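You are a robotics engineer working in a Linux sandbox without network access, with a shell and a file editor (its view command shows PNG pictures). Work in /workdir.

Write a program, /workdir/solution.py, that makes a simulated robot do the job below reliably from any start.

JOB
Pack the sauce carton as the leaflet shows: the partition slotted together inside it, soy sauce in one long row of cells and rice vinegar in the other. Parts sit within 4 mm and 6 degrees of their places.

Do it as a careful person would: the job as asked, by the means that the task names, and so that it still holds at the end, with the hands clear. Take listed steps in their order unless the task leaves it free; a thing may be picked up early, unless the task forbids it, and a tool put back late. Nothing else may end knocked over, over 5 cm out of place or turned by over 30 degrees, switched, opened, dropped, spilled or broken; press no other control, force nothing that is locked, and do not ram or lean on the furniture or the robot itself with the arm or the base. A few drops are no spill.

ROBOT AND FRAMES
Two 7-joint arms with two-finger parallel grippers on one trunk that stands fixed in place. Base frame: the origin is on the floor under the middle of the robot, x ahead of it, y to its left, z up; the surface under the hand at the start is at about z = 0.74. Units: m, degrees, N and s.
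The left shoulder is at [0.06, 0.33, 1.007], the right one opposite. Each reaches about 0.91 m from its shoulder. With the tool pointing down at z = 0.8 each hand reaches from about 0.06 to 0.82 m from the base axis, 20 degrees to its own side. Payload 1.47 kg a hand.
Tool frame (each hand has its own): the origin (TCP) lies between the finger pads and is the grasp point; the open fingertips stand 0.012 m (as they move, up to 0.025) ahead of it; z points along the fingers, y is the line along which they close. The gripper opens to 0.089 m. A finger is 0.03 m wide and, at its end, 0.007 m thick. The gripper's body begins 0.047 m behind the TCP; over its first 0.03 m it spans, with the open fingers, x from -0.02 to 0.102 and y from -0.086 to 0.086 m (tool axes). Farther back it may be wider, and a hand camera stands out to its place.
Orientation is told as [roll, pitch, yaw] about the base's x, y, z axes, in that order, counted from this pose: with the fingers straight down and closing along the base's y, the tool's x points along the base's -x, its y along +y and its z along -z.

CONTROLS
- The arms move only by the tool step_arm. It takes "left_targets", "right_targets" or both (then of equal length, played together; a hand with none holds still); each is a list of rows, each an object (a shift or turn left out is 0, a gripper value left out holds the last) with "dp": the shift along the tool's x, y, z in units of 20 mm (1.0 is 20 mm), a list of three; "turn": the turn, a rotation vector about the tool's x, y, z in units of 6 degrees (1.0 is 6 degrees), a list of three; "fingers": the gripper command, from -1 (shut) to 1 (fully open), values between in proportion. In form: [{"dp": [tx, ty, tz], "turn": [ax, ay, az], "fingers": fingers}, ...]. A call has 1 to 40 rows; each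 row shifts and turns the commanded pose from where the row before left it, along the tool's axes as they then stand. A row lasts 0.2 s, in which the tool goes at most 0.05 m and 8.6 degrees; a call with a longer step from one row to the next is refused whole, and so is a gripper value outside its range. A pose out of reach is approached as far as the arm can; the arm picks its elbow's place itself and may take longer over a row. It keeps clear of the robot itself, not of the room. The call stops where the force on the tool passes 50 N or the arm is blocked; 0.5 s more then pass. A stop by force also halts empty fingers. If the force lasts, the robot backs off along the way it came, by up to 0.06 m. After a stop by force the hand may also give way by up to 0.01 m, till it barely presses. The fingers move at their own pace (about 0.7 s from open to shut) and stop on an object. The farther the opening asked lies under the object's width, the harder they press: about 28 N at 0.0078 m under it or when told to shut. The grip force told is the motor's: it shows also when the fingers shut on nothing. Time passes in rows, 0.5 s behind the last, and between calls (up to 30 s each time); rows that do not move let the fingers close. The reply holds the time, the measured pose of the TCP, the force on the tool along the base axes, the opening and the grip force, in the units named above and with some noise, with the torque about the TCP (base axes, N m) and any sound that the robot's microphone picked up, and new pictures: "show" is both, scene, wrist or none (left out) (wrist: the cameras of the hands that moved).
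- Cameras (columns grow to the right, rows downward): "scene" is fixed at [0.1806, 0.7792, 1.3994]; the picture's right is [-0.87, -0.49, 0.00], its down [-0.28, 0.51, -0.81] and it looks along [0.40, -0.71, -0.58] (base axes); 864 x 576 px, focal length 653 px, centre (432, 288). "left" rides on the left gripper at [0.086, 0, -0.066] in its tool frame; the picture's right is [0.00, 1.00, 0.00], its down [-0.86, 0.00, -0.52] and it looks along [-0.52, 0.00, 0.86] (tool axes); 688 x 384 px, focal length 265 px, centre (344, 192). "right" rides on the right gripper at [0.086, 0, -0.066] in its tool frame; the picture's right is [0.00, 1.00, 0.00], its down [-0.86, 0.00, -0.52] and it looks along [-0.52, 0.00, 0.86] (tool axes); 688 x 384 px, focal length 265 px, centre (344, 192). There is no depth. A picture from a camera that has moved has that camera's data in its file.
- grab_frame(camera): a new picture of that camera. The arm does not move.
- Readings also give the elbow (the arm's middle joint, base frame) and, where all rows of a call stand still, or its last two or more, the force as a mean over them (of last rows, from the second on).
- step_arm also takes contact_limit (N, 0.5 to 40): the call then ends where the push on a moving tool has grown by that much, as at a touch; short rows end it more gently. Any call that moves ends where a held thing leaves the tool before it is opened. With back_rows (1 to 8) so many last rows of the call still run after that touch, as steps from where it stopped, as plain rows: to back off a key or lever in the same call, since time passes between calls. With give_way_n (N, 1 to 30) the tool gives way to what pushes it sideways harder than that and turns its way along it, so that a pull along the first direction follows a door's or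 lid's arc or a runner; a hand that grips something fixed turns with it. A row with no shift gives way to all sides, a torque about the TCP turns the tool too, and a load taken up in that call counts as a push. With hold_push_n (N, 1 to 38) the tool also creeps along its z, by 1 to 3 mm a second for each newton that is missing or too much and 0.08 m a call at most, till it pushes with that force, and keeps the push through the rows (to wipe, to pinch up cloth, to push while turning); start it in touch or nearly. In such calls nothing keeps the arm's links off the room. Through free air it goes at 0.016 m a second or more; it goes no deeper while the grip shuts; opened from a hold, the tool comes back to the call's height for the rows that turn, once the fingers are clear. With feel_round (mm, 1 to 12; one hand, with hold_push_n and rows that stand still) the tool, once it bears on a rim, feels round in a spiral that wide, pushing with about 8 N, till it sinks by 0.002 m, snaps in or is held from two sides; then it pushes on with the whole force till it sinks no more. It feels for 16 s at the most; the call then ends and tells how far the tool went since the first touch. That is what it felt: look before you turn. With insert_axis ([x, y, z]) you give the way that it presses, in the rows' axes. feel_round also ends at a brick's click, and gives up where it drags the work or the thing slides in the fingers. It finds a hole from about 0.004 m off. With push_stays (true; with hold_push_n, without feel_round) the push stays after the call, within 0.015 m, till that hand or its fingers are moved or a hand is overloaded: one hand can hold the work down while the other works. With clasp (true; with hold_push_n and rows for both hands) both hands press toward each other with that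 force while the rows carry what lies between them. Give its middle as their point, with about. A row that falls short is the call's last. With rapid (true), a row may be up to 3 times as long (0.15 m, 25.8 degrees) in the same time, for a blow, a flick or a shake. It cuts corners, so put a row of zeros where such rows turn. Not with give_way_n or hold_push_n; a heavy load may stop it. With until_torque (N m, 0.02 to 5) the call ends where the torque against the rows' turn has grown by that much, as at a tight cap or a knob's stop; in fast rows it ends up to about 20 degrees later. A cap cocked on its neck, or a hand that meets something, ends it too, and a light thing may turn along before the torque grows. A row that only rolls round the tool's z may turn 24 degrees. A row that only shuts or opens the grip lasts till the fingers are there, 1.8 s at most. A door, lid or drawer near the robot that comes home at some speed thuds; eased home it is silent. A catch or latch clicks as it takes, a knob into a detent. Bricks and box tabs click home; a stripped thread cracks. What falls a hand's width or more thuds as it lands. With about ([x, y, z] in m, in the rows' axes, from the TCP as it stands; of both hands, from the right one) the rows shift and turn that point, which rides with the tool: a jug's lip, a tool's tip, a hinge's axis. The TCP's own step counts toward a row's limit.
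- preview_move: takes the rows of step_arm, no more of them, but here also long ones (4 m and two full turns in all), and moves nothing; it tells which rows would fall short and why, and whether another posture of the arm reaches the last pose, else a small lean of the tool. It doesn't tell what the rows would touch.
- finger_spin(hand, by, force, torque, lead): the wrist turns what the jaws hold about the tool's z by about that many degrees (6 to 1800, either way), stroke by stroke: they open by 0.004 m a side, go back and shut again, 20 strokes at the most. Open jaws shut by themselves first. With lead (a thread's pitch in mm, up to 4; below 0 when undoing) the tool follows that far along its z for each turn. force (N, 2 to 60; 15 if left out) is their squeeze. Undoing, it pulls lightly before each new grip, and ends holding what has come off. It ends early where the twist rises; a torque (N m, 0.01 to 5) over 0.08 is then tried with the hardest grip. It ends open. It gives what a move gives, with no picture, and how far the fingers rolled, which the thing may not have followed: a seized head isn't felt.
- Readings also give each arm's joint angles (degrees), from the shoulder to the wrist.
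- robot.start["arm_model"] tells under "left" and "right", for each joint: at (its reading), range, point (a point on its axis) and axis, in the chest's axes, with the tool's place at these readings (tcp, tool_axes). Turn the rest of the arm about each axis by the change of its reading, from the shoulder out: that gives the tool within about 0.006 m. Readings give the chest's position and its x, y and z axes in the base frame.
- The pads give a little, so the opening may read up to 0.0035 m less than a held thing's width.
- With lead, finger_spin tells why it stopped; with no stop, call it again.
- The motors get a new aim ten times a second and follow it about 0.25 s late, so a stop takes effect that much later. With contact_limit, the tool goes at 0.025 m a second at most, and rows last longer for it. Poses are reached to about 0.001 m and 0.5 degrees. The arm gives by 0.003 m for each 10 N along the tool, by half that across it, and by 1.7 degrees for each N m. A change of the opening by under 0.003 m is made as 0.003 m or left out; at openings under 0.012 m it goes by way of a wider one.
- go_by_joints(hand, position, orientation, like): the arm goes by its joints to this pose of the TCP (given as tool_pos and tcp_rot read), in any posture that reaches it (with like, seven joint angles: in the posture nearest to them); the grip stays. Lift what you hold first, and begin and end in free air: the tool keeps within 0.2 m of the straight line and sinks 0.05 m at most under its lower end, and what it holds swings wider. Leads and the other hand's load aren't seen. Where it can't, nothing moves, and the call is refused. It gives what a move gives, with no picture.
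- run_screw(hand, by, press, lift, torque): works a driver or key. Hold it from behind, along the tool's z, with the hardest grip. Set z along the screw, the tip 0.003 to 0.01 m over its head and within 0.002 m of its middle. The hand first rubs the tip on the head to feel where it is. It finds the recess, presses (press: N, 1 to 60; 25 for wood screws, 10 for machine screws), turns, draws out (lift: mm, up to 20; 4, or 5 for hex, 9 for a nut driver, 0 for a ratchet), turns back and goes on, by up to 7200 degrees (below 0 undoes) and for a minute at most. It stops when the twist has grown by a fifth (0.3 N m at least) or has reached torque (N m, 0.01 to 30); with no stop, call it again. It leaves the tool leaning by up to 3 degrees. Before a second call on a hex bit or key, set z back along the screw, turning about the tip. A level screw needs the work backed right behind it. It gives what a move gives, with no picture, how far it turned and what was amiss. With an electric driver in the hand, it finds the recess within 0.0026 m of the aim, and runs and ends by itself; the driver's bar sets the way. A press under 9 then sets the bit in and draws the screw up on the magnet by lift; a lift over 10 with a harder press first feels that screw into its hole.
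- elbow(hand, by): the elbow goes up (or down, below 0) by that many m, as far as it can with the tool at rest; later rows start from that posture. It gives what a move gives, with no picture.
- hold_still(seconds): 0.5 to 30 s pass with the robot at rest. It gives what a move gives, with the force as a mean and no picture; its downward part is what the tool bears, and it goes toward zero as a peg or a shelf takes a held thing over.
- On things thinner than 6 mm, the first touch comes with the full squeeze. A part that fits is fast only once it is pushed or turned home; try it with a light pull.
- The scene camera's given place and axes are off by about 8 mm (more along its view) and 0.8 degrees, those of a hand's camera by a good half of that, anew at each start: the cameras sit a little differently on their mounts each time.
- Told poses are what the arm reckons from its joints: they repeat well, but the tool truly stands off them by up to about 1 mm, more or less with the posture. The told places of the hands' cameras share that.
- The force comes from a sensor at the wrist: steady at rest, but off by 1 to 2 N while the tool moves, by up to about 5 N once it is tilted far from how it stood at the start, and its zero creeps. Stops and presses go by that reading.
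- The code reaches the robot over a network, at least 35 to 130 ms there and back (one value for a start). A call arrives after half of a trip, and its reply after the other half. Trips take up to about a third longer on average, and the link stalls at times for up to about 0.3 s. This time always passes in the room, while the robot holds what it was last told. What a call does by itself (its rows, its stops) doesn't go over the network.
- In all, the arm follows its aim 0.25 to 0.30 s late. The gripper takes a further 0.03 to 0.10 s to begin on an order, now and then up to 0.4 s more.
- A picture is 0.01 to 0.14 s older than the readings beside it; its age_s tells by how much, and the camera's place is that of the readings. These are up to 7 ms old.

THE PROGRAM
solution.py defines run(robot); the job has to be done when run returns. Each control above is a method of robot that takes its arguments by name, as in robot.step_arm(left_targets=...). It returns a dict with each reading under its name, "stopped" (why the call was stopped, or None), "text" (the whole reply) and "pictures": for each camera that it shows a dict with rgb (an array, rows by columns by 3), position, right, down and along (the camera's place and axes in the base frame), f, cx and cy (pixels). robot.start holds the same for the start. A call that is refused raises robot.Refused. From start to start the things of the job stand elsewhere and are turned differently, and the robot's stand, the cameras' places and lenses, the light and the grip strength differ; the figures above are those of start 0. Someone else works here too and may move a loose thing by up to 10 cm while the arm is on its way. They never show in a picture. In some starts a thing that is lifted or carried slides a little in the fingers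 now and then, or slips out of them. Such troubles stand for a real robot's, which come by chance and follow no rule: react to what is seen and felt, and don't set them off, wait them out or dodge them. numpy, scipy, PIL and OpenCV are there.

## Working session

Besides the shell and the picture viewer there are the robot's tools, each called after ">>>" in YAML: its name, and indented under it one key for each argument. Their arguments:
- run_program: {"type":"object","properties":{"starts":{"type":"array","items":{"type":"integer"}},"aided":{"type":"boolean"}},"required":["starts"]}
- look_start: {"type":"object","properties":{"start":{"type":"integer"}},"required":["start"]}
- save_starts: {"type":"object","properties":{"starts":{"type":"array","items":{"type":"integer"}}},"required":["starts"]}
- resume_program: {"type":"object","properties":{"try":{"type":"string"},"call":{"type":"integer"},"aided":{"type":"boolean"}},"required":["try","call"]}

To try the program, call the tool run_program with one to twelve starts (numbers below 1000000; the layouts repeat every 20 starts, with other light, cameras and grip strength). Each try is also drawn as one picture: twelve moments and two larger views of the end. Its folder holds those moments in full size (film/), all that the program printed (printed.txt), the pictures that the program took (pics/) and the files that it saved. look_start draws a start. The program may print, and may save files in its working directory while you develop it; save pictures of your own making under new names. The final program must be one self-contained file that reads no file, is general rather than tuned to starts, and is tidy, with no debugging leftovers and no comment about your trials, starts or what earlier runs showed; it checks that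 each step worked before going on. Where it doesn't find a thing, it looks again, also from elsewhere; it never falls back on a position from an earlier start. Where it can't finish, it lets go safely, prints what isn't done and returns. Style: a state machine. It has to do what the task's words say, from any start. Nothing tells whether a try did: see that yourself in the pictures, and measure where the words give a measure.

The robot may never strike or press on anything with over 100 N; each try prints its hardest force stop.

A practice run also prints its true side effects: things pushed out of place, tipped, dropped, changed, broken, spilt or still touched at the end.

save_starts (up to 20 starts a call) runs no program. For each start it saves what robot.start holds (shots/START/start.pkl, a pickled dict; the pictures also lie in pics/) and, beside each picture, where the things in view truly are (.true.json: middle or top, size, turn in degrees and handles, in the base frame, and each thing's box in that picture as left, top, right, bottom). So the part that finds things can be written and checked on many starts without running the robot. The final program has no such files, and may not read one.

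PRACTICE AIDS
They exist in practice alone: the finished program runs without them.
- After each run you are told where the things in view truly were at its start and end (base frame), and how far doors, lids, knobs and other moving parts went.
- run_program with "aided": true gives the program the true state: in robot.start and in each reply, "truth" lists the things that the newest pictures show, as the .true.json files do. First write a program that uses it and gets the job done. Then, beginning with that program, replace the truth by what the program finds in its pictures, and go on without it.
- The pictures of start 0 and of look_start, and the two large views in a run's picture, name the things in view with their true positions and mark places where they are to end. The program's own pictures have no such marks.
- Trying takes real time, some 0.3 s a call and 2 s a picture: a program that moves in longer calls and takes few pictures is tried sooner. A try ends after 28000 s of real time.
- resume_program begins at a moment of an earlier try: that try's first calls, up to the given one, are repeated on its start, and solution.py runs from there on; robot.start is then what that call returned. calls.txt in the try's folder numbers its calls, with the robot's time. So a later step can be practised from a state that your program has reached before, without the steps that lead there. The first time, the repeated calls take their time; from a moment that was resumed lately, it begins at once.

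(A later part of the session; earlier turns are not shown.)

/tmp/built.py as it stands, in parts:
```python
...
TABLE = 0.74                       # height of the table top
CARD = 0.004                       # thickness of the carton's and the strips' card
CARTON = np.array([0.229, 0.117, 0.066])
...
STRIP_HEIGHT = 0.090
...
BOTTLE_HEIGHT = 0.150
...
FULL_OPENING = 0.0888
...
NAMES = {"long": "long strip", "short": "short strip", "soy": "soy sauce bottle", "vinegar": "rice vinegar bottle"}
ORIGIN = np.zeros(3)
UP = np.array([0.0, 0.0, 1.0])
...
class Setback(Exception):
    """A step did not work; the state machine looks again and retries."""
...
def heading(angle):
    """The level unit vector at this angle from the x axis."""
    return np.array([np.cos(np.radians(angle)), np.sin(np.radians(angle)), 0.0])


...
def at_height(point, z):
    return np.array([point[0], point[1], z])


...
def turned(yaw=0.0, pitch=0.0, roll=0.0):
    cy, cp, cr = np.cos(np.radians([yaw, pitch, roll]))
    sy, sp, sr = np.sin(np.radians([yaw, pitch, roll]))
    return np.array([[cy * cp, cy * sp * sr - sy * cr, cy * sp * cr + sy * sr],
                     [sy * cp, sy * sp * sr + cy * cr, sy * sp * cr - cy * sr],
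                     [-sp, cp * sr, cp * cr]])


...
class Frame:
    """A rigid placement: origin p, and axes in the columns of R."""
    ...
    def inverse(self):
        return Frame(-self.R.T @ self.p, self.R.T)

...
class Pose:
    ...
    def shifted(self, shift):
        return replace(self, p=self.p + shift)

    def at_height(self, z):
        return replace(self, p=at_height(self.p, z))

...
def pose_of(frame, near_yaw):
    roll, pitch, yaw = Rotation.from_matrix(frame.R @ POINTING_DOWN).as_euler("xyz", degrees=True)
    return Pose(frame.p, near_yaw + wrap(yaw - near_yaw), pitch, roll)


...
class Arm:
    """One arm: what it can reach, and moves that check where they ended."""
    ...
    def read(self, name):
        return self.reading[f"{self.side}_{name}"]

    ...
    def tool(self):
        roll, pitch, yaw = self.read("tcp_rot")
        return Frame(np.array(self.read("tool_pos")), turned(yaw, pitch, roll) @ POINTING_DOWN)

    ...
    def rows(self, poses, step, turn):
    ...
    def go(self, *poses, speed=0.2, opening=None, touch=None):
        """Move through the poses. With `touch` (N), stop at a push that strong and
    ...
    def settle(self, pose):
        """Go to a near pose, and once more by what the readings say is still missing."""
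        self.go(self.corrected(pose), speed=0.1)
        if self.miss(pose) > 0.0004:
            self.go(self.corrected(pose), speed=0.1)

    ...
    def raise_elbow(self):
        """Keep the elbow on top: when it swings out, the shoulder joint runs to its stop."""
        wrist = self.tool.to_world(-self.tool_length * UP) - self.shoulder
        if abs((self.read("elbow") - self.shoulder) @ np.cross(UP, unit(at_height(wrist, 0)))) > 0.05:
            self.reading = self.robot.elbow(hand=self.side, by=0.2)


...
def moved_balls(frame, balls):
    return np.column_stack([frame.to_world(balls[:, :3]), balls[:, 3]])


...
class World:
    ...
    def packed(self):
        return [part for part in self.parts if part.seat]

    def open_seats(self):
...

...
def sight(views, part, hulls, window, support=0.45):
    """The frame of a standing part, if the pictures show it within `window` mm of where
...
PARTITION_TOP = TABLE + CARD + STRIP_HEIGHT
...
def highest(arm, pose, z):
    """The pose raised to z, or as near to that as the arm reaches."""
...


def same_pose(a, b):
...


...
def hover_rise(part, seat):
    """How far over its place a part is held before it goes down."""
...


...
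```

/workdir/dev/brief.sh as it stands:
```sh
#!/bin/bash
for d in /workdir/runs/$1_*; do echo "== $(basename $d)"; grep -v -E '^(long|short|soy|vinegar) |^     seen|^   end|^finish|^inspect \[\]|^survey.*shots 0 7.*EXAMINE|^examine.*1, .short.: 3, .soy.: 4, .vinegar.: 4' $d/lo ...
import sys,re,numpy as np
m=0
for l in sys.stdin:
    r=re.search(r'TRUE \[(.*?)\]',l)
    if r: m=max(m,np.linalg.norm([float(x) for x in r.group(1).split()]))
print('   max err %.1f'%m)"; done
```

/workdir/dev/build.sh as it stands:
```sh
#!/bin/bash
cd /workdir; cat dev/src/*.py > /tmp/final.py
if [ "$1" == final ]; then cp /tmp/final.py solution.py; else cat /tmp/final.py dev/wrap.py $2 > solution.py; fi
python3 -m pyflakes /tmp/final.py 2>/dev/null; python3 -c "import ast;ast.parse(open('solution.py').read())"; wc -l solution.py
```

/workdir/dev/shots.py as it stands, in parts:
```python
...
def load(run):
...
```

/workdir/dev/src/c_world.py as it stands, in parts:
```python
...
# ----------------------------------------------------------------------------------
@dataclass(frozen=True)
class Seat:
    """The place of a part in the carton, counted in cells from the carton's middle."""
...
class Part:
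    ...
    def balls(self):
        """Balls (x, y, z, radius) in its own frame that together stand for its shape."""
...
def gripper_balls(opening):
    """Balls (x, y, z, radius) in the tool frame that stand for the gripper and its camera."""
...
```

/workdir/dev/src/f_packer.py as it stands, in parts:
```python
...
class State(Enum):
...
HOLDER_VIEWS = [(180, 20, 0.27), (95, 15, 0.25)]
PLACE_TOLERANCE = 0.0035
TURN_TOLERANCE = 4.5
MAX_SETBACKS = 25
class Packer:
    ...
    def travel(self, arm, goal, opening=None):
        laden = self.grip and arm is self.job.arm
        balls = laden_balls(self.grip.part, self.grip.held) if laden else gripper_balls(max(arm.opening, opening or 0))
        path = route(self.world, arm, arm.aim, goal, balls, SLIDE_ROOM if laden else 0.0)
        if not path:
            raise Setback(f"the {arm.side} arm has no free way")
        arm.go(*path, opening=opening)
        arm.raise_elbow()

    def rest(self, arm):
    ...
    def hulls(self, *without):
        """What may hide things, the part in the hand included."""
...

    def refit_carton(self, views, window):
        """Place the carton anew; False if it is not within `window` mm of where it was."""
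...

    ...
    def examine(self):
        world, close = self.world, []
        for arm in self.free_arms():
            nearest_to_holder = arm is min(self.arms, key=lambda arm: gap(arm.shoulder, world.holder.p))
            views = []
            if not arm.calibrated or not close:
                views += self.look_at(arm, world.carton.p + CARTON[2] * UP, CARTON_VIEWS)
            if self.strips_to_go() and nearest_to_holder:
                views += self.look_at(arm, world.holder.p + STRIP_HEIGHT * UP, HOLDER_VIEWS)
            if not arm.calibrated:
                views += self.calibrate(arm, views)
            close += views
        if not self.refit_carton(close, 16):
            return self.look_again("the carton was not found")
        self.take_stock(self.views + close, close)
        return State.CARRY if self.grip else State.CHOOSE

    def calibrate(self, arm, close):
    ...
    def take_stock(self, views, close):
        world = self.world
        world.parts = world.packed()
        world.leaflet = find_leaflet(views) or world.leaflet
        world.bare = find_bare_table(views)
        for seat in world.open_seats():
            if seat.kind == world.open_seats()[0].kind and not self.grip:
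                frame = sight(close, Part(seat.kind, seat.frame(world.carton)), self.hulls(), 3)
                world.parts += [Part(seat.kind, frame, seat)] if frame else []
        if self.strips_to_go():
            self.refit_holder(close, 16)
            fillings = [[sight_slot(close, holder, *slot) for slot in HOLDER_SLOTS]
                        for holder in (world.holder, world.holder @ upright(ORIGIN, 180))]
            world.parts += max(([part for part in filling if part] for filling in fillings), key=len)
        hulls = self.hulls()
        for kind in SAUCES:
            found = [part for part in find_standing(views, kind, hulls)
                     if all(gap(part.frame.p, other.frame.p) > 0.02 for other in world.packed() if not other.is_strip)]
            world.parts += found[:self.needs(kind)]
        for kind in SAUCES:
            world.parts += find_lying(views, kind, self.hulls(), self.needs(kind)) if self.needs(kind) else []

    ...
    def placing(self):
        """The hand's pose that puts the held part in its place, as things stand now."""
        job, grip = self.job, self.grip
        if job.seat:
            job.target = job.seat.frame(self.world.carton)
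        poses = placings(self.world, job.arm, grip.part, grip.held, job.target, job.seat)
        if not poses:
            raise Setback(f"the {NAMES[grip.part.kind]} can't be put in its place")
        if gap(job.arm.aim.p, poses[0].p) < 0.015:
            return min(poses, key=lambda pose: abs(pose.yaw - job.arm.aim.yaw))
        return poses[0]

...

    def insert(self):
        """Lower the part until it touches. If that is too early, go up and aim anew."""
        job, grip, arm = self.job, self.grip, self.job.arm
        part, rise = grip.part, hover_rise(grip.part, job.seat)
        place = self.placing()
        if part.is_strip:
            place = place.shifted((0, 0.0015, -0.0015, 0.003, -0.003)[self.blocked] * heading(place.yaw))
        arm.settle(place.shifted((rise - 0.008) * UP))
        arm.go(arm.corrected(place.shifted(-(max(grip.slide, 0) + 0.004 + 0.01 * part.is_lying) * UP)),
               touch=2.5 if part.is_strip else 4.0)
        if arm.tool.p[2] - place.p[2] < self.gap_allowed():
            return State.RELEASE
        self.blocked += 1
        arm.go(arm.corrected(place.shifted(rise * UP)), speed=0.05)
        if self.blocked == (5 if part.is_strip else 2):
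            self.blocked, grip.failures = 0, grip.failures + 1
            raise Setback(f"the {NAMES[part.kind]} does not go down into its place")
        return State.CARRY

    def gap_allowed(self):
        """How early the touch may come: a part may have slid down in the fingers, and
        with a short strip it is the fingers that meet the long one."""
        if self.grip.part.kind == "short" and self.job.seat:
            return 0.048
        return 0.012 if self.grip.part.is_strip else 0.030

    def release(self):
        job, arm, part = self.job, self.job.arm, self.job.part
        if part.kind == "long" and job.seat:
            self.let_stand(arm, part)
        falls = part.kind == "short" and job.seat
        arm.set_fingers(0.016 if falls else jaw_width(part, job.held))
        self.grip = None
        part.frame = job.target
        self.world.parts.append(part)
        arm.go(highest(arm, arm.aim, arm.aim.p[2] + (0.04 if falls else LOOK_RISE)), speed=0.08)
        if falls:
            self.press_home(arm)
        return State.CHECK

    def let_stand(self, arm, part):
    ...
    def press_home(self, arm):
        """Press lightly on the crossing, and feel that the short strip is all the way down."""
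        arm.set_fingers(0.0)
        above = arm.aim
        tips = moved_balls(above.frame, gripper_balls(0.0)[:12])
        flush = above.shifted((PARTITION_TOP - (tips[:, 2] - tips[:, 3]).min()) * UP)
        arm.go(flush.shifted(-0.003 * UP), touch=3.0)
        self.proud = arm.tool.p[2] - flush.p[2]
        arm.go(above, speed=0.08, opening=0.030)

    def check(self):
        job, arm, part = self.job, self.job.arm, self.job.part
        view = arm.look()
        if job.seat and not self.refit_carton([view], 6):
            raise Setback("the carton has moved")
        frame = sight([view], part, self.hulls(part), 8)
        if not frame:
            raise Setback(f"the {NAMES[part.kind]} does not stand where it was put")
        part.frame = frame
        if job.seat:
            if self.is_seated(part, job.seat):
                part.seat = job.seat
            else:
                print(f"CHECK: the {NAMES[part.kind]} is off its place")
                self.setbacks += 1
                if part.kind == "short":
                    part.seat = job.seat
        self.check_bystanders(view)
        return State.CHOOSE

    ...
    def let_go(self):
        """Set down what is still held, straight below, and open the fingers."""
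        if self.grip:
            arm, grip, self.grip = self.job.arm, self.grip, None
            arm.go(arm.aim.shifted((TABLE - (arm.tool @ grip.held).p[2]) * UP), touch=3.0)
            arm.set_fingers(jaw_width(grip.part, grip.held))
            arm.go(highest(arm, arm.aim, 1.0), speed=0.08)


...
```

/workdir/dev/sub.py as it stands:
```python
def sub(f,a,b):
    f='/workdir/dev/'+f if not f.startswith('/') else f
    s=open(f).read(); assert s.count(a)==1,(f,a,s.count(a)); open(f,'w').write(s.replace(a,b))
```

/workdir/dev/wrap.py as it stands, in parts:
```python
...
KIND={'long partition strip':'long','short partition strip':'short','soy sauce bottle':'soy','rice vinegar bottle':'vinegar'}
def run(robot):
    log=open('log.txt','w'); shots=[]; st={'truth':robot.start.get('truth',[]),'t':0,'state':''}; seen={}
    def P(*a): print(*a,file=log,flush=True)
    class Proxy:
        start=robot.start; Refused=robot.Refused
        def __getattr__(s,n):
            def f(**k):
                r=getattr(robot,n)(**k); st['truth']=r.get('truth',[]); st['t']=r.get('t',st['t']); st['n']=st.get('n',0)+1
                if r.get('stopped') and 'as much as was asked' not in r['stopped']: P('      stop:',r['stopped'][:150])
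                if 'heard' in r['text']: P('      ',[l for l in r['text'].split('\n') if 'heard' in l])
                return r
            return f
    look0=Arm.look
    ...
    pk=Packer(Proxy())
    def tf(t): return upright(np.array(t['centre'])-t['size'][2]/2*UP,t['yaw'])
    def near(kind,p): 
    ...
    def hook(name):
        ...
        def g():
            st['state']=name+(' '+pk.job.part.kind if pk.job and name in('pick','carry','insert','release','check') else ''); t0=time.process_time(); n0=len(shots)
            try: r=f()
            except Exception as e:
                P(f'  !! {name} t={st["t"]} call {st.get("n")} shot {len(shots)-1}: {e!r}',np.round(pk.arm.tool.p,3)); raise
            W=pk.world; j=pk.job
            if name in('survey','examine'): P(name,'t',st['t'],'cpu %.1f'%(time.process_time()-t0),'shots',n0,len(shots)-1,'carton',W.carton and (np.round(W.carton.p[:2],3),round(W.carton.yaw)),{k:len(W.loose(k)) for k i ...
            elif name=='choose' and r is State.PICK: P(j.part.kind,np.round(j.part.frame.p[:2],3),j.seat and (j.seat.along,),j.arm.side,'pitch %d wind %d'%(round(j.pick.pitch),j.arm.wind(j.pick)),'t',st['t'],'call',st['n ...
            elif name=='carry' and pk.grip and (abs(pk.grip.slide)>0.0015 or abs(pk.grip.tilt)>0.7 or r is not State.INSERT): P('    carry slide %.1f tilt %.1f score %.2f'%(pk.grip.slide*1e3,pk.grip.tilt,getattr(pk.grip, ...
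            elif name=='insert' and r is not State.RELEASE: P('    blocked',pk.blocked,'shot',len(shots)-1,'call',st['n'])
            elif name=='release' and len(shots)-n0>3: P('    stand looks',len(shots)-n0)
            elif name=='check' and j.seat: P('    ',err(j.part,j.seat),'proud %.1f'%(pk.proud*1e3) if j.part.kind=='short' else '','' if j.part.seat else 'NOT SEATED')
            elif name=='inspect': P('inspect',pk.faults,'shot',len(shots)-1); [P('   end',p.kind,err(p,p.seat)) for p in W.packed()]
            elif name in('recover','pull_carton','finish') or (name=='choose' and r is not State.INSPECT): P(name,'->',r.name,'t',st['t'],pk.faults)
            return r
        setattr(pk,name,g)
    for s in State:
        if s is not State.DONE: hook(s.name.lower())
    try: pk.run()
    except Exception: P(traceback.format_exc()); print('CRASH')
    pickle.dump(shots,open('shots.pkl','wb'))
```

```bash
cd /workdir && cat > /tmp/p2.py <<'EOF'
exec(open('/workdir/dev/sub.py').read())
F='src/f_packer.py'
s=open('/workdir/dev/'+F).read()
i=s.index('    def insert(self):'); j=s.index('    def release(self):')
s=s[:i]+'''    def insert(self):
        """Lower the part until it touches. If that is too early, go up and aim anew."""
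        job, grip, arm = self.job, self.grip, self.job.arm
        part, place = grip.part, self.placing()
        hover = place.shifted(hover_rise(part, job.seat) * UP)
        lower = {"long": self.lower_long, "short": self.lower_short}.get(part.kind, self.lower) if job.seat else self.lower
        if lower(place, hover.shifted(-0.008 * UP)):
            return State.RELEASE
        self.blocked += 1
        arm.go(arm.aim.at_height(hover.p[2]), speed=0.05)
        if self.blocked == len(RETRY_SHIFTS):
            self.blocked = 0
            raise Setback(f"the {NAMES[part.kind]} does not go down into its place")
        return State.CARRY

    def feel_down(self, place, *path):
        """Go along the path until something touches; how high over its place that leaves the hand."""
        arm = self.job.arm
        arm.go(*map(arm.corrected, path), touch=2.5 if self.grip.part.is_strip else 4.0)
        return arm.tool.p[2] - place.p[2]

    def lower(self, place, above):
        """Straight down. The touch may come a little early, if the part has slid in the fingers."""
        part = self.grip.part
        shift = RETRY_SHIFTS[self.blocked] * heading(place.yaw) if part.is_strip else ORIGIN
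        self.job.arm.settle(above.shifted(shift))
        height = self.feel_down(place, place.shifted(shift - (0.014 if part.is_lying else 0.006) * UP))
        return height < (0.012 if part.is_strip else 0.030)

    def lower_long(self, place, above):
        """The long strip has a millimetre to spare at each end. Dip one end in, bring it
        up against its wall, and only then level the strip."""
        arm, held, rim = self.job.arm, self.grip.held, CARTON[2] - CARD
        seated = place.frame @ held

        def hand(along, rise, tilt):
            return pose_of(seated @ Frame(np.array([along, 0, rise]), turned(pitch=tilt)) @ held.inverse(), place.yaw)

        arm.settle(hand(-0.005, above.p[2] - place.p[2] + 0.004, 4))
        if self.feel_down(place, hand(-0.005, rim, 4)) > rim + 0.003:
            return False
        arm.go(*map(arm.corrected, [hand(0.003, rim, 4), hand(0.002, rim - 0.002, 3)]), speed=0.02)
        return self.feel_down(place, hand(0.002, rim - 0.010, 0), hand(0.002, -0.006, 0)) < 0.012

    def lower_short(self, place, above):
        """Come down beside the crossing, where the short strip's slot straddles the long
        strip and keeps it upright, and slide along to the long strip's slot. It then goes
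        down until the fingers meet the long strip."""
        arm, half = self.job.arm, STRIP_HEIGHT / 2
        shift = RETRY_SHIFTS[self.blocked] * heading(place.yaw)
        beside = shift + 0.010 * heading(place.yaw + 90)
        arm.settle(above.shifted(beside))
        height = self.feel_down(place, place.shifted(beside + (half - 0.004) * UP))
        self.heights = [height]
        if height > half + 0.010:
            return False
        arm.settle(place.shifted(beside + (height + 0.003) * UP))
        final = self.feel_down(place, place.shifted(shift + (height + 0.003) * UP), place.shifted(shift - 0.004 * UP))
        self.heights += [final]
        return final < height - 0.005

'''+s[j:]
open('/workdir/dev/'+F,'w').write(s)
sub(F,'''PLACE_TOLERANCE = 0.0035
''','''RETRY_SHIFTS = (0, 0.0015, -0.0015)     # along a strip, for each try to put it down
PLACE_TOLERANCE = 0.0035
''')
sub(F,'''        if job.seat and not self.refit_carton([view], 6):
            raise Setback("the carton has moved")
        frame = sight([view], part, self.hulls(part), 8)
''','''        if job.seat:
            if not self.refit_carton([view], 8):
                raise Setback("the carton has moved")
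            part.frame = job.seat.frame(self.world.carton)
        frame = sight([view], part, self.hulls(part), 8)
''')
sub(F,'''        self.take_stock(self.views + close, close)
        return State.CARRY if self.grip else State.CHOOSE
''','''        if self.grip:
            return State.CARRY
        self.take_stock(self.views + close, close)
        return State.CHOOSE
''')
sub(F,'''world.open_seats()[0].kind and not self.grip:''','''world.open_seats()[0].kind:''')
sub(F,'''        arm.go(*path, opening=opening)
        arm.raise_elbow()
''','''        # Down among the bottles the hand goes by feel, in case something is not where it is thought to be.
        lowest = moved_balls(goal.frame, balls) @ [0, 0, 1, -1]
        top = min([arm.aim, *path][-2].p[2], goal.p[2] + TABLE + BOTTLE_HEIGHT + 0.005 - lowest.min())
        careful = top > goal.p[2] + 0.005
        arm.go(*path[:-1], goal.at_height(top) if careful else goal, opening=opening)
        if careful and arm.go(goal, touch=8):
            raise Setback(f"the {arm.side} hand met something on its way down")
        arm.raise_elbow()
''')
sub('wrap.py',"'proud %.1f'%(pk.proud*1e3)","'proud %.1f'%(pk.proud*1e3)+str(np.round(np.array(pk.heights)*1e3,1))")
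sub('wrap.py',"    pickle.dump(shots,","    import resource; P('peak MB',resource.getrusage(resource.RUSAGE_SELF).ru_maxrss//1024)\n    pickle.dump(shots,")
EOF
python3 /tmp/p2.py; grep -n "def travel" -A16 dev/src/f_packer.py
```

```text
63:    def travel(self, arm, goal, opening=None):
64-        laden = self.grip and arm is self.job.arm
65-        balls = laden_balls(self.grip.part, self.grip.held) if laden else gripper_balls(max(arm.opening, opening or 0))
66-        path = route(self.world, arm, arm.aim, goal, balls, SLIDE_ROOM if laden else 0.0)
67-        if not path:
68-            raise Setback(f"the {arm.side} arm has no free way")
69-        # Down among the bottles the hand goes by feel, in case something is not where it is thought to be.
70-        lowest = moved_balls(goal.frame, balls) @ [0, 0, 1, -1]
71-        top = min([arm.aim, *path][-2].p[2], goal.p[2] + TABLE + BOTTLE_HEIGHT + 0.005 - lowest.min())
72-        careful = top > goal.p[2] + 0.005
73-        arm.go(*path[:-1], goal.at_height(top) if careful else goal, opening=opening)
74-        if careful and arm.go(goal, touch=8):
75-            raise Setback(f"the {arm.side} hand met something on its way down")
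76-        arm.raise_elbow()
77-
78-    def rest(self, arm):
79-        self.travel(arm, arm.rest_pose(arm.aim.pitch if self.grip and arm is self.job.arm else 0.0))
```

```bash
cd /workdir && cat > /tmp/p3.py <<'EOF'
exec(open('/workdir/dev/sub.py').read())
F='src/f_packer.py'
sub(F,'''        lowest = moved_balls(goal.frame, balls) @ [0, 0, 1, -1]
        top = min([arm.aim, *path][-2].p[2], goal.p[2] + TABLE + BOTTLE_HEIGHT + 0.005 - lowest.min())
        careful = top > goal.p[2] + 0.005
        arm.go(*path[:-1], goal.at_height(top) if careful else goal, opening=opening)
        if careful and arm.go(goal, touch=8):
''','''        depth = TABLE + BOTTLE_HEIGHT + 0.005 - lowest(moved_balls(goal.frame, balls))
        above = highest(arm, goal, min([arm.aim, *path][-2].p[2], goal.p[2] + depth))
        arm.go(*path[:-1], above, opening=opening)
        if not same_pose(above, goal) and arm.go(goal, touch=8):
''')
sub(F,'''        tips = moved_balls(above.frame, gripper_balls(0.0)[:12])
        flush = above.shifted((PARTITION_TOP - (tips[:, 2] - tips[:, 3]).min()) * UP)
''','''        flush = above.shifted((PARTITION_TOP - lowest(moved_balls(above.frame, gripper_balls(0.0)))) * UP)
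''')
sub('src/c_world.py','''@dataclass
class World:''','''def lowest(balls):
    return (balls[:, 2] - balls[:, 3]).min()


@dataclass
class World:''')
EOF
python3 /tmp/p3.py; dev/build.sh
```

```text
1764 solution.py
```

>>> run_program:
  starts: [71,60,73,78]
  aided: true

```text
start 71: the program ran to its end; ended at 668 s after 378 calls; force stops 0; side effects: none; picture: runs/022_start71/film.png
truly, at the start (base frame, m): open sauce carton middle [0.476, -0.026, 0.773], turned 177.0 degrees; long partition strip middle [0.58, 0.234, 0.795], turned -63.0 degrees; short partition strip middle [0.552, 0.155, 0.795], turned -63.0 degrees; short partition strip middle [0.612, 0.315, 0.795], turned -63.0 degrees; short partition strip middle [0.451, 0.234, 0.795], turned -63.0 degrees; soy sauce bottle middle [0.406, -0.332, 0.815], turned -99.0 degrees; soy sauce bottle middle [0.515, -0.405, 0.815], turned -14.0 degrees; soy sauce bottle middle [0.61, -0.336, 0.815], turned 114.0 degrees; soy sauce bottle middle [0.64, -0.106, 0.815], turned 178.0 degrees; rice vinegar bottle middle [0.445, -0.525, 0.815], turned -21.0 degrees; rice vinegar bottle middle [0.816, -0.41, 0.815], turned -143.0 degrees; rice vinegar bottle middle [0.536, -0.177, 0.815], turned -46.0 degrees; rice vinegar bottle middle [0.603, -0.458, 0.815], turned 84.0 degrees; strip holder middle [0.558, 0.223, 0.753], turned -63.0 degrees
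truly, at the end (base frame, m): open sauce carton middle [0.474, -0.026, 0.773], turned 178.0 degrees; long partition strip middle [0.473, -0.026, 0.789], turned -2.0 degrees; short partition strip middle [0.473, -0.026, 0.789], turned -92.0 degrees; short partition strip middle [0.417, -0.024, 0.789], turned -93.0 degrees; short partition strip middle [0.529, -0.028, 0.789], turned -93.0 degrees; soy sauce bottle middle [0.503, 0.001, 0.819], turned -62.0 degrees; soy sauce bottle middle [0.39, 0.007, 0.819], turned 40.0 degrees; soy sauce bottle middle [0.445, 0.004, 0.819], turned 155.0 degrees; soy sauce bottle middle [0.559, -0.001, 0.819], turned -173.0 degrees; rice vinegar bottle middle [0.443, -0.053, 0.819], turned 43.0 degrees; rice vinegar bottle middle [0.386, -0.051, 0.819], turned -95.0 degrees; rice vinegar bottle middle [0.557, -0.057, 0.819], turned -35.0 degrees; rice vinegar bottle middle [0.5, -0.056, 0.819], turned 130.0 degrees
CARRY: the right arm did not get to its pose: stopped in row 15 (right hand): the held thing left the tool; the commanded pose is now the measured one
The carton is packed.

start 60: the program ran to its end; ended at 509 s after 296 calls; force stops 0; side effects: none; picture: runs/022_start60/film.png
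truly, at the start (base frame, m): open sauce carton middle [0.552, 0.093, 0.773], turned -92.0 degrees; long partition strip middle [0.558, 0.372, 0.795], turned -84.0 degrees; short partition strip middle [0.504, 0.309, 0.795], turned -84.0 degrees; short partition strip middle [0.617, 0.437, 0.795], turned -84.0 degrees; short partition strip middle [0.438, 0.418, 0.795], turned -84.0 degrees; soy sauce bottle middle [0.683, 0.085, 0.815], turned 11.0 degrees; soy sauce bottle middle [0.596, -0.27, 0.815], turned 43.0 degrees; soy sauce bottle middle [0.388, -0.1, 0.815], turned -134.0 degrees; soy sauce bottle middle [0.428, 0.098, 0.815], turned -21.0 degrees; rice vinegar bottle middle [0.677, -0.181, 0.815], turned 83.0 degrees; rice vinegar bottle middle [0.51, -0.095, 0.815], turned 28.0 degrees; rice vinegar bottle middle [0.709, -0.289, 0.815], turned -13.0 degrees; rice vinegar bottle middle [0.627, -0.072, 0.815], turned 166.0 degrees; strip holder middle [0.533, 0.37, 0.753], turned -84.0 degrees
truly, at the end (base frame, m): open sauce carton middle [0.55, 0.093, 0.773], turned -92.0 degrees; long partition strip middle [0.55, 0.093, 0.789], turned 89.0 degrees; short partition strip middle [0.55, 0.093, 0.789], turned -2.0 degrees; short partition strip middle [0.551, 0.149, 0.789], turned 180.0 degrees; short partition strip middle [0.548, 0.037, 0.789], turned 179.0 degrees; soy sauce bottle middle [0.578, 0.121, 0.819], turned 18.0 degrees; soy sauce bottle middle [0.575, 0.008, 0.819], turned 71.0 degrees; soy sauce bottle middle [0.577, 0.064, 0.819], turned -132.0 degrees; soy sauce bottle middle [0.581, 0.178, 0.819], turned -26.0 degrees; rice vinegar bottle middle [0.521, 0.065, 0.819], turned 111.0 degrees; rice vinegar bottle middle [0.522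, 0.123, 0.819], turned 49.0 degrees; rice vinegar bottle middle [0.519, 0.01, 0.819], turned 22.0 degrees; rice vinegar bottle middle [0.523, 0.179, 0.819], turned -171.0 degrees; strip holder middle [0.533, 0.37, 0.753], turned -84.0 degrees
The carton is packed.

start 73: the program ran to its end; ended at 459 s after 226 calls; force stops 0; side effects: none; picture: runs/022_start73/film.png
truly, at the start (base frame, m): open sauce carton middle [0.43, -0.005, 0.773], turned -98.0 degrees; long partition strip middle [0.63, 0.266, 0.795], turned -92.0 degrees; short partition strip middle [0.569, 0.21, 0.795], turned -92.0 degrees; short partition strip middle [0.697, 0.322, 0.795], turned -92.0 degrees; short partition strip middle [0.517, 0.328, 0.795], turned -92.0 degrees; soy sauce bottle middle [0.713, -0.472, 0.815], turned 129.0 degrees; soy sauce bottle middle [0.514, -0.402, 0.815], turned -48.0 degrees; soy sauce bottle middle [0.433, -0.382, 0.815], turned 84.0 degrees; soy sauce bottle middle [0.563, 0.017, 0.815], turned 49.0 degrees; rice vinegar bottle middle [0.593, -0.127, 0.815], turned 146.0 degrees; rice vinegar bottle middle [0.604, -0.549, 0.815], turned 55.0 degrees; rice vinegar bottle middle [0.694, -0.235, 0.815], turned 81.0 degrees; rice vinegar bottle middle [0.654, -0.312, 0.815], turned 140.0 degrees; strip holder middle [0.605, 0.267, 0.753], turned -92.0 degrees
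truly, at the end (base frame, m): open sauce carton middle [0.428, -0.004, 0.773], turned -99.0 degrees; long partition strip middle [0.429, -0.003, 0.789], turned 81.0 degrees; short partition strip middle [0.429, -0.004, 0.789], turned -10.0 degrees; short partition strip middle [0.567, 0.256, 0.768], turned -126.0 degrees; short partition strip middle [0.42, -0.058, 0.789], turned 171.0 degrees; soy sauce bottle middle [0.713, -0.472, 0.815], turned 129.0 degrees; soy sauce bottle middle [0.514, -0.402, 0.815], turned -48.0 degrees; soy sauce bottle middle [0.433, -0.382, 0.815], turned 84.0 degrees; soy sauce bottle middle [0.563, 0.017, 0.815], turned 49.0 degrees; rice vinegar bottle middle [0.593, -0.127, 0.815], turned 146.0 degrees; rice vinegar bottle middle [0.604, -0.549, 0.815], turned 55.0 degrees; rice vinegar bottle middle [0.694, -0.235, 0.815], turned 81.0 degrees; rice vinegar bottle middle [0.654, -0.312, 0.815], turned 140.0 degrees
CARRY: the left arm did not get to its pose: stopped in row 11 (left hand): the held thing left the tool; the commanded pose is now the measured one
Not done: the next short strip was not found; 1 x short strip not packed; 4 x soy sauce bottle not packed; 4 x rice vinegar bottle not packed

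start 78: the program ran to its end; ended at 632 s after 352 calls; force stops 0; side effects: none; picture: runs/022_start78/film.png
truly, at the start (base frame, m): open sauce carton middle [0.684, -0.082, 0.773], turned 4.0 degrees; long partition strip middle [0.672, 0.374, 0.795], turned -93.0 degrees; short partition strip middle [0.609, 0.319, 0.795], turned -93.0 degrees; short partition strip middle [0.74, 0.429, 0.795], turned -93.0 degrees; short partition strip middle [0.56, 0.438, 0.795], turned -93.0 degrees; soy sauce bottle middle [0.623, -0.457, 0.815], turned 87.0 degrees; soy sauce bottle middle [0.71, -0.193, 0.815], turned 86.0 degrees; soy sauce bottle middle [0.471, -0.032, 0.815], turned -63.0 degrees; soy sauce bottle middle [0.61, 0.089, 0.815], turned -72.0 degrees; rice vinegar bottle middle [0.669, -0.333, 0.815], turned 71.0 degrees; rice vinegar bottle middle [0.511, 0.048, 0.815], turned -155.0 degrees; rice vinegar bottle middle [0.613, -0.242, 0.815], turned -154.0 degrees; rice vinegar bottle middle [0.741, 0.113, 0.815], turned 109.0 degrees
truly, at the end (base frame, m): open sauce carton middle [0.638, -0.087, 0.773], turned 5.0 degrees; long partition strip middle [0.638, -0.087, 0.789], turned -175.0 degrees; short partition strip middle [0.638, -0.087, 0.789], turned 95.0 degrees; short partition strip middle [0.694, -0.082, 0.789], turned 95.0 degrees; short partition strip middle [0.583, -0.092, 0.789], turned 96.0 degrees; soy sauce bottle middle [0.551, -0.066, 0.819], turned 128.0 degrees; soy sauce bottle middle [0.719, -0.052, 0.819], turned 97.0 degrees; soy sauce bottle middle [0.662, -0.055, 0.819], turned -75.0 degrees; soy sauce bottle middle [0.607, -0.06, 0.819], turned -83.0 degrees; rice vinegar bottle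 middle [0.556, -0.123, 0.819], turned 94.0 degrees; rice vinegar bottle middle [0.668, -0.113, 0.819], turned -175.0 degrees; rice vinegar bottle middle [0.724, -0.106, 0.819], turned -144.0 degrees; rice vinegar bottle middle [0.613, -0.117, 0.819], turned 97.0 degrees
The carton is packed.
```

```bash
cd /workdir; dev/brief.sh 022 200; grep -h proud runs/022_*/log.txt; cat runs/022_start73/log.txt | head -20
```

```text
== 022_start60
    carry slide 4.3 tilt 0.0 score 0.94 INSERT shot 19
peak MB 364
   max err 1.8
== 022_start71
    stand looks 6
    carry slide 5.8 tilt 0.3 score 0.93 INSERT shot 40
    carry slide 21.0 tilt 0.5 score 0.81 INSERT shot 45
      stop: stopped in row 15 (right hand): the held thing left the tool; the commanded pose is now the measured one
       ['heard: thud']
  !! carry t=517.9 call 302 shot 79: Setback('the right arm did not get to its pose: stopped in row 15 (right hand): the held thing left the tool; the commanded pose is now the measured one') [ 0.445 
recover -> SURVEY t 522.2 []
survey t 557.8 cpu 4.6 shots 80 87 carton (array([ 0.474, -0.026]), -2) {'long': 0, 'short': 0, 'soy': 0, 'vinegar': 1} packed 10 lying 0 leaflet True -> EXAMINE
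examine t 576.8 cpu 4.4 shots 88 90 carton (array([ 0.473, -0.026]), -2) {'long': 0, 'short': 0, 'soy': 0, 'vinegar': 2} packed 10 lying 0 leaflet True -> CHOOSE
    carry slide 4.8 tilt 0.0 score 0.68 INSERT shot 99
peak MB 372
   max err 2.7
== 022_start73
    stand looks 4
      stop: stopped in row 11 (left hand): the held thing left the tool; the commanded pose is now the measured one
       ['heard: thud']
  !! carry t=242.5 call 133 shot 37: Setback('the left arm did not get to its pose: stopped in row 11 (left hand): the held thing left the tool; the commanded pose is now the measured one') [0.557 0.1
recover -> SURVEY t 246.9 []
survey t 276.5 cpu 4.4 shots 38 44 carton (array([ 0.428, -0.004]), -99) {'long': 0, 'short': 0, 'soy': 4, 'vinegar': 4} packed 3 lying 0 leaflet True -> EXAMINE
examine t 308.2 cpu 4.8 shots 45 49 carton (array([ 0.428, -0.004]), -99) {'long': 0, 'short': 0, 'soy': 4, 'vinegar': 4} packed 3 lying 0 leaflet True -> CHOOSE
choose -> SURVEY t 308.2 []
survey t 344.2 cpu 5.0 shots 50 55 carton (array([ 0.428, -0.004]), -99) {'long': 0, 'short': 0, 'soy': 4, 'vinegar': 4} packed 3 lying 0 leaflet True -> EXAMINE
examine t 377.4 cpu 6.3 shots 56 60 carton (array([ 0.428, -0.004]), -99) {'long': 0, 'short': 0, 'soy': 4, 'vinegar': 4} packed 3 lying 0 leaflet True -> CHOOSE
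choose -> SURVEY t 377.4 []
survey t 411.5 cpu 5.9 shots 61 66 carton (array([ 0.428, -0.004]), -99) {'long': 0, 'short': 0, 'soy': 4, 'vinegar': 4} packed 3 lying 0 leaflet True -> EXAMINE
examine t 445.9 cpu 7.5 shots 67 71 carton (array([ 0.427, -0.004]), -99) {'long': 0, 'short': 0, 'soy': 4, 'vinegar': 4} packed 3 lying 0 leaflet True -> CHOOSE
choose -> FINISH t 445.9 ['the next short strip was not found']
peak MB 501
   max err 1.8
== 022_start78
choose -> PULL_CARTON t 93.3 []
pull_carton -> SURVEY t 115.9 []
survey t 153.2 cpu 4.5 shots 17 24 carton (array([ 0.64 , -0.085]), 5) {'long': 1, 'short': 3, 'soy': 4, 'vinegar': 4} packed 0 lying 0 leaflet True -> EXAMINE
    stand looks 5
peak MB 360
   max err 2.1
     seen [-0.  -0.7] -0.9 TRUE [0. 0. 0.] tilt 0 yaw -1 proud -0.5[44.5 33.2] 
     seen [ 0.  -0.5] 0.3 TRUE [-0.  -0.8  0. ] tilt 0 yaw 0 proud -0.6[44.6 32.5] 
     seen [ 0.  -0.7] 1.2 TRUE [-1.  -0.2  0. ] tilt 0 yaw 2 proud -0.5[44.8 33.5] 
     seen [-0.  -2.1] -0.2 TRUE [ 0. -1.  0.] tilt 0 yaw 0 proud -1.1[44.4 32.2] 
     seen [-0.  -0.1] -0.7 TRUE [-0.1  1.2  0. ] tilt 1 yaw -1 proud -1.0[44.5 32.6] 
     seen [0.  0.1] -0.3 TRUE [0.  0.8 0. ] tilt 0 yaw -1 proud -1.1[44.4 26.9] 
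     seen [0.  0.3] -0.8 TRUE [-1.  -0.2  0. ] tilt 0 yaw -1 proud -0.8[44.2 32.6] 
     seen [-0.   1.8] -0.3 TRUE [0.5 1.7 0. ] tilt 0 yaw 0 proud -0.5[44.3 33.8] 
     seen [-0.  1.] -0.4 TRUE [0.1 1.  0. ] tilt 0 yaw -1 proud -0.1[53.4 32.9] 
     seen [-0.  -0.2] 0.1 TRUE [0.1 0.  0. ] tilt 0 yaw 0 proud 0.2[44.4 35.8] 
     seen [-0.  -1.4] 0.1 TRUE [-0.2 -1.   0. ] tilt 0 yaw 0 proud -1.0[44.5 32.7] 
survey t 41.0 cpu 4.7 shots 0 7 carton (array([ 0.422, -0.005]), -98) {'long': 0, 'short': 0, 'soy': 0, 'vinegar': 0} packed 0 lying 0 leaflet True -> EXAMINE
examine t 89.4 cpu 6.8 shots 8 15 carton (array([ 0.429, -0.005]), -98) {'long': 1, 'short': 3, 'soy': 4, 'vinegar': 4} packed 0 lying 0 leaflet True -> CHOOSE
long [0.63  0.266] (0.0,) left pitch 0 wind 274 t 89.4 call 41 shot 16
    stand looks 4
     seen [-0.  -0.6] -0.1 TRUE [-0.9 -1.1  0. ] tilt 0 yaw -1  
short [0.569 0.209] (0,) left pitch 0 wind 101 t 153.5 call 75 shot 25
     seen [0.  0.3] -0.8 TRUE [-1.  -0.2  0. ] tilt 0 yaw -1 proud -0.8[44.2 32.6] 
short [0.517 0.325] (1,) left pitch 0 wind 269 t 189.0 call 99 shot 30
     seen [-0.   1.8] -0.3 TRUE [0.5 1.7 0. ] tilt 0 yaw 0 proud -0.5[44.3 33.8] 
short [0.697 0.322] (-1,) left pitch 0 wind 269 t 225.8 call 123 shot 35
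      stop: stopped in row 11 (left hand): the held thing left the tool; the commanded pose is now the measured one
       ['heard: thud']
  !! carry t=242.5 call 133 shot 37: Setback('the left arm did not get to its pose: stopped in row 11 (left hand): the held thing left the tool; the commanded pose is now the measured one') [0.557 0.177 0.971]
recover -> SURVEY t 246.9 []
survey t 276.5 cpu 4.4 shots 38 44 carton (array([ 0.428, -0.004]), -99) {'long': 0, 'short': 0, 'soy': 4, 'vinegar': 4} packed 3 lying 0 leaflet True -> EXAMINE
examine t 308.2 cpu 4.8 shots 45 49 carton (array([ 0.428, -0.004]), -99) {'long': 0, 'short': 0, 'soy': 4, 'vinegar': 4} packed 3 lying 0 leaflet True -> CHOOSE
choose -> SURVEY t 308.2 []
survey t 344.2 cpu 5.0 shots 50 55 carton (array([ 0.428, -0.004]), -99) {'long': 0, 'short': 0, 'soy': 4, 'vinegar': 4} packed 3 lying 0 leaflet True -> EXAMINE
examine t 377.4 cpu 6.3 shots 56 60 carton (array([ 0.428, -0.004]), -99) {'long': 0, 'short': 0, 'soy': 4, 'vinegar': 4} packed 3 lying 0 leaflet True -> CHOOSE
choose -> SURVEY t 377.4 []
```

View /workdir/runs/022_start73/film.png

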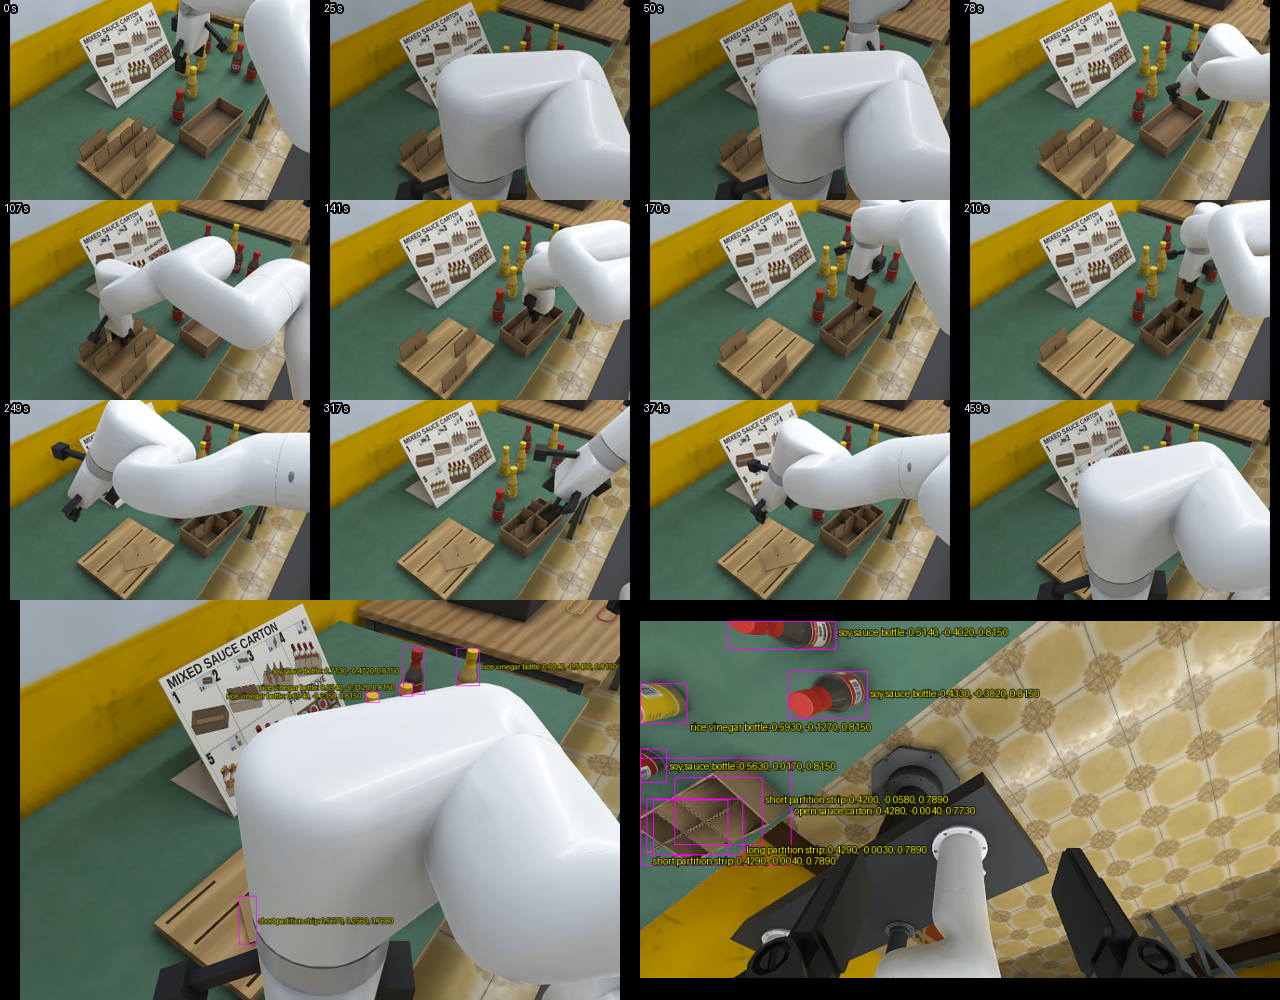

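```bash
cd /workdir && cat > /tmp/p4.py <<'EOF'
exec(open('/workdir/dev/sub.py').read())
sub('wrap.py',"def run(robot):\n","DROP=dict(which=(),end=False)\ndef run(robot):\n")
sub('wrap.py',"    def tf(t):","""    rng=np.random.default_rng(int(abs(robot.start['left_tool_pos'][0])*1e4+abs(robot.start['right_tool_pos'][1])*1e8+robot.start['pictures']['left']['rgb'].sum()))
    drops=[int(rng.choice(w)) for w in DROP['which']]; send0=Arm.send
    def send(a,rows,**o):
        if st['state'].startswith('carry') and pk.grip and len(rows)>5 and not o and len(pk.world.packed()) in drops and pk.job.seat:
            drops.remove(len(pk.world.packed())); k=int(rng.integers(1,len(rows)-2)); rows=[dict(r) for r in rows[:k+3]]
            rows[k]['fingers']=2*(a.opening+0.012)/FULL_OPENING-1
            send0(a,rows); send0(a,[{'fingers':-1},{},{}]); st['dropped']=True; P('   DROP',pk.grip.part.kind,'row',k,np.round(a.tool.p,3),'call',st['n']); return 'dropped on purpose'
        return send0(a,rows,**o)
    Arm.send=send
    def tf(t):""")
sub('wrap.py',"            return r\n        setattr","""            if st.get('dropped') and name=='examine':
                st['dropped']=False; T={}
                for s_ in shots[-14:]:
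                    for t in s_['truth']: T[(t['name'],tuple(np.round(t['centre'],2)))]=t
                for t in T.values():
                    if t['tilt']>4: P('   FALLEN',t['name'],t['centre'],'yaw',t['yaw'],'tilt',t['tilt'],'call',st['n'])
                if DROP['end']: return State.DONE
            return r
        setattr""")
EOF
python3 /tmp/p4.py; echo "DROP=dict(which=[range(4,12),range(4,12)],end=False)" > /tmp/cfg.py; dev/build.sh x /tmp/cfg.py; python3 -c "
import json,glob
print(json.load(open(glob.glob('/workdir/shots/0/pics/*.true.json')[0]))['things'][0])"
```

```text
1782 solution.py
{'name': 'open sauce carton', 'centre': [0.552, 0.093, 0.773], 'size': [0.229, 0.117, 0.066], 'yaw': -92.0, 'tilt': 0, 'foot_top_z': [0.74, 0.806], 'box': [354, 275, 498, 414]}
```

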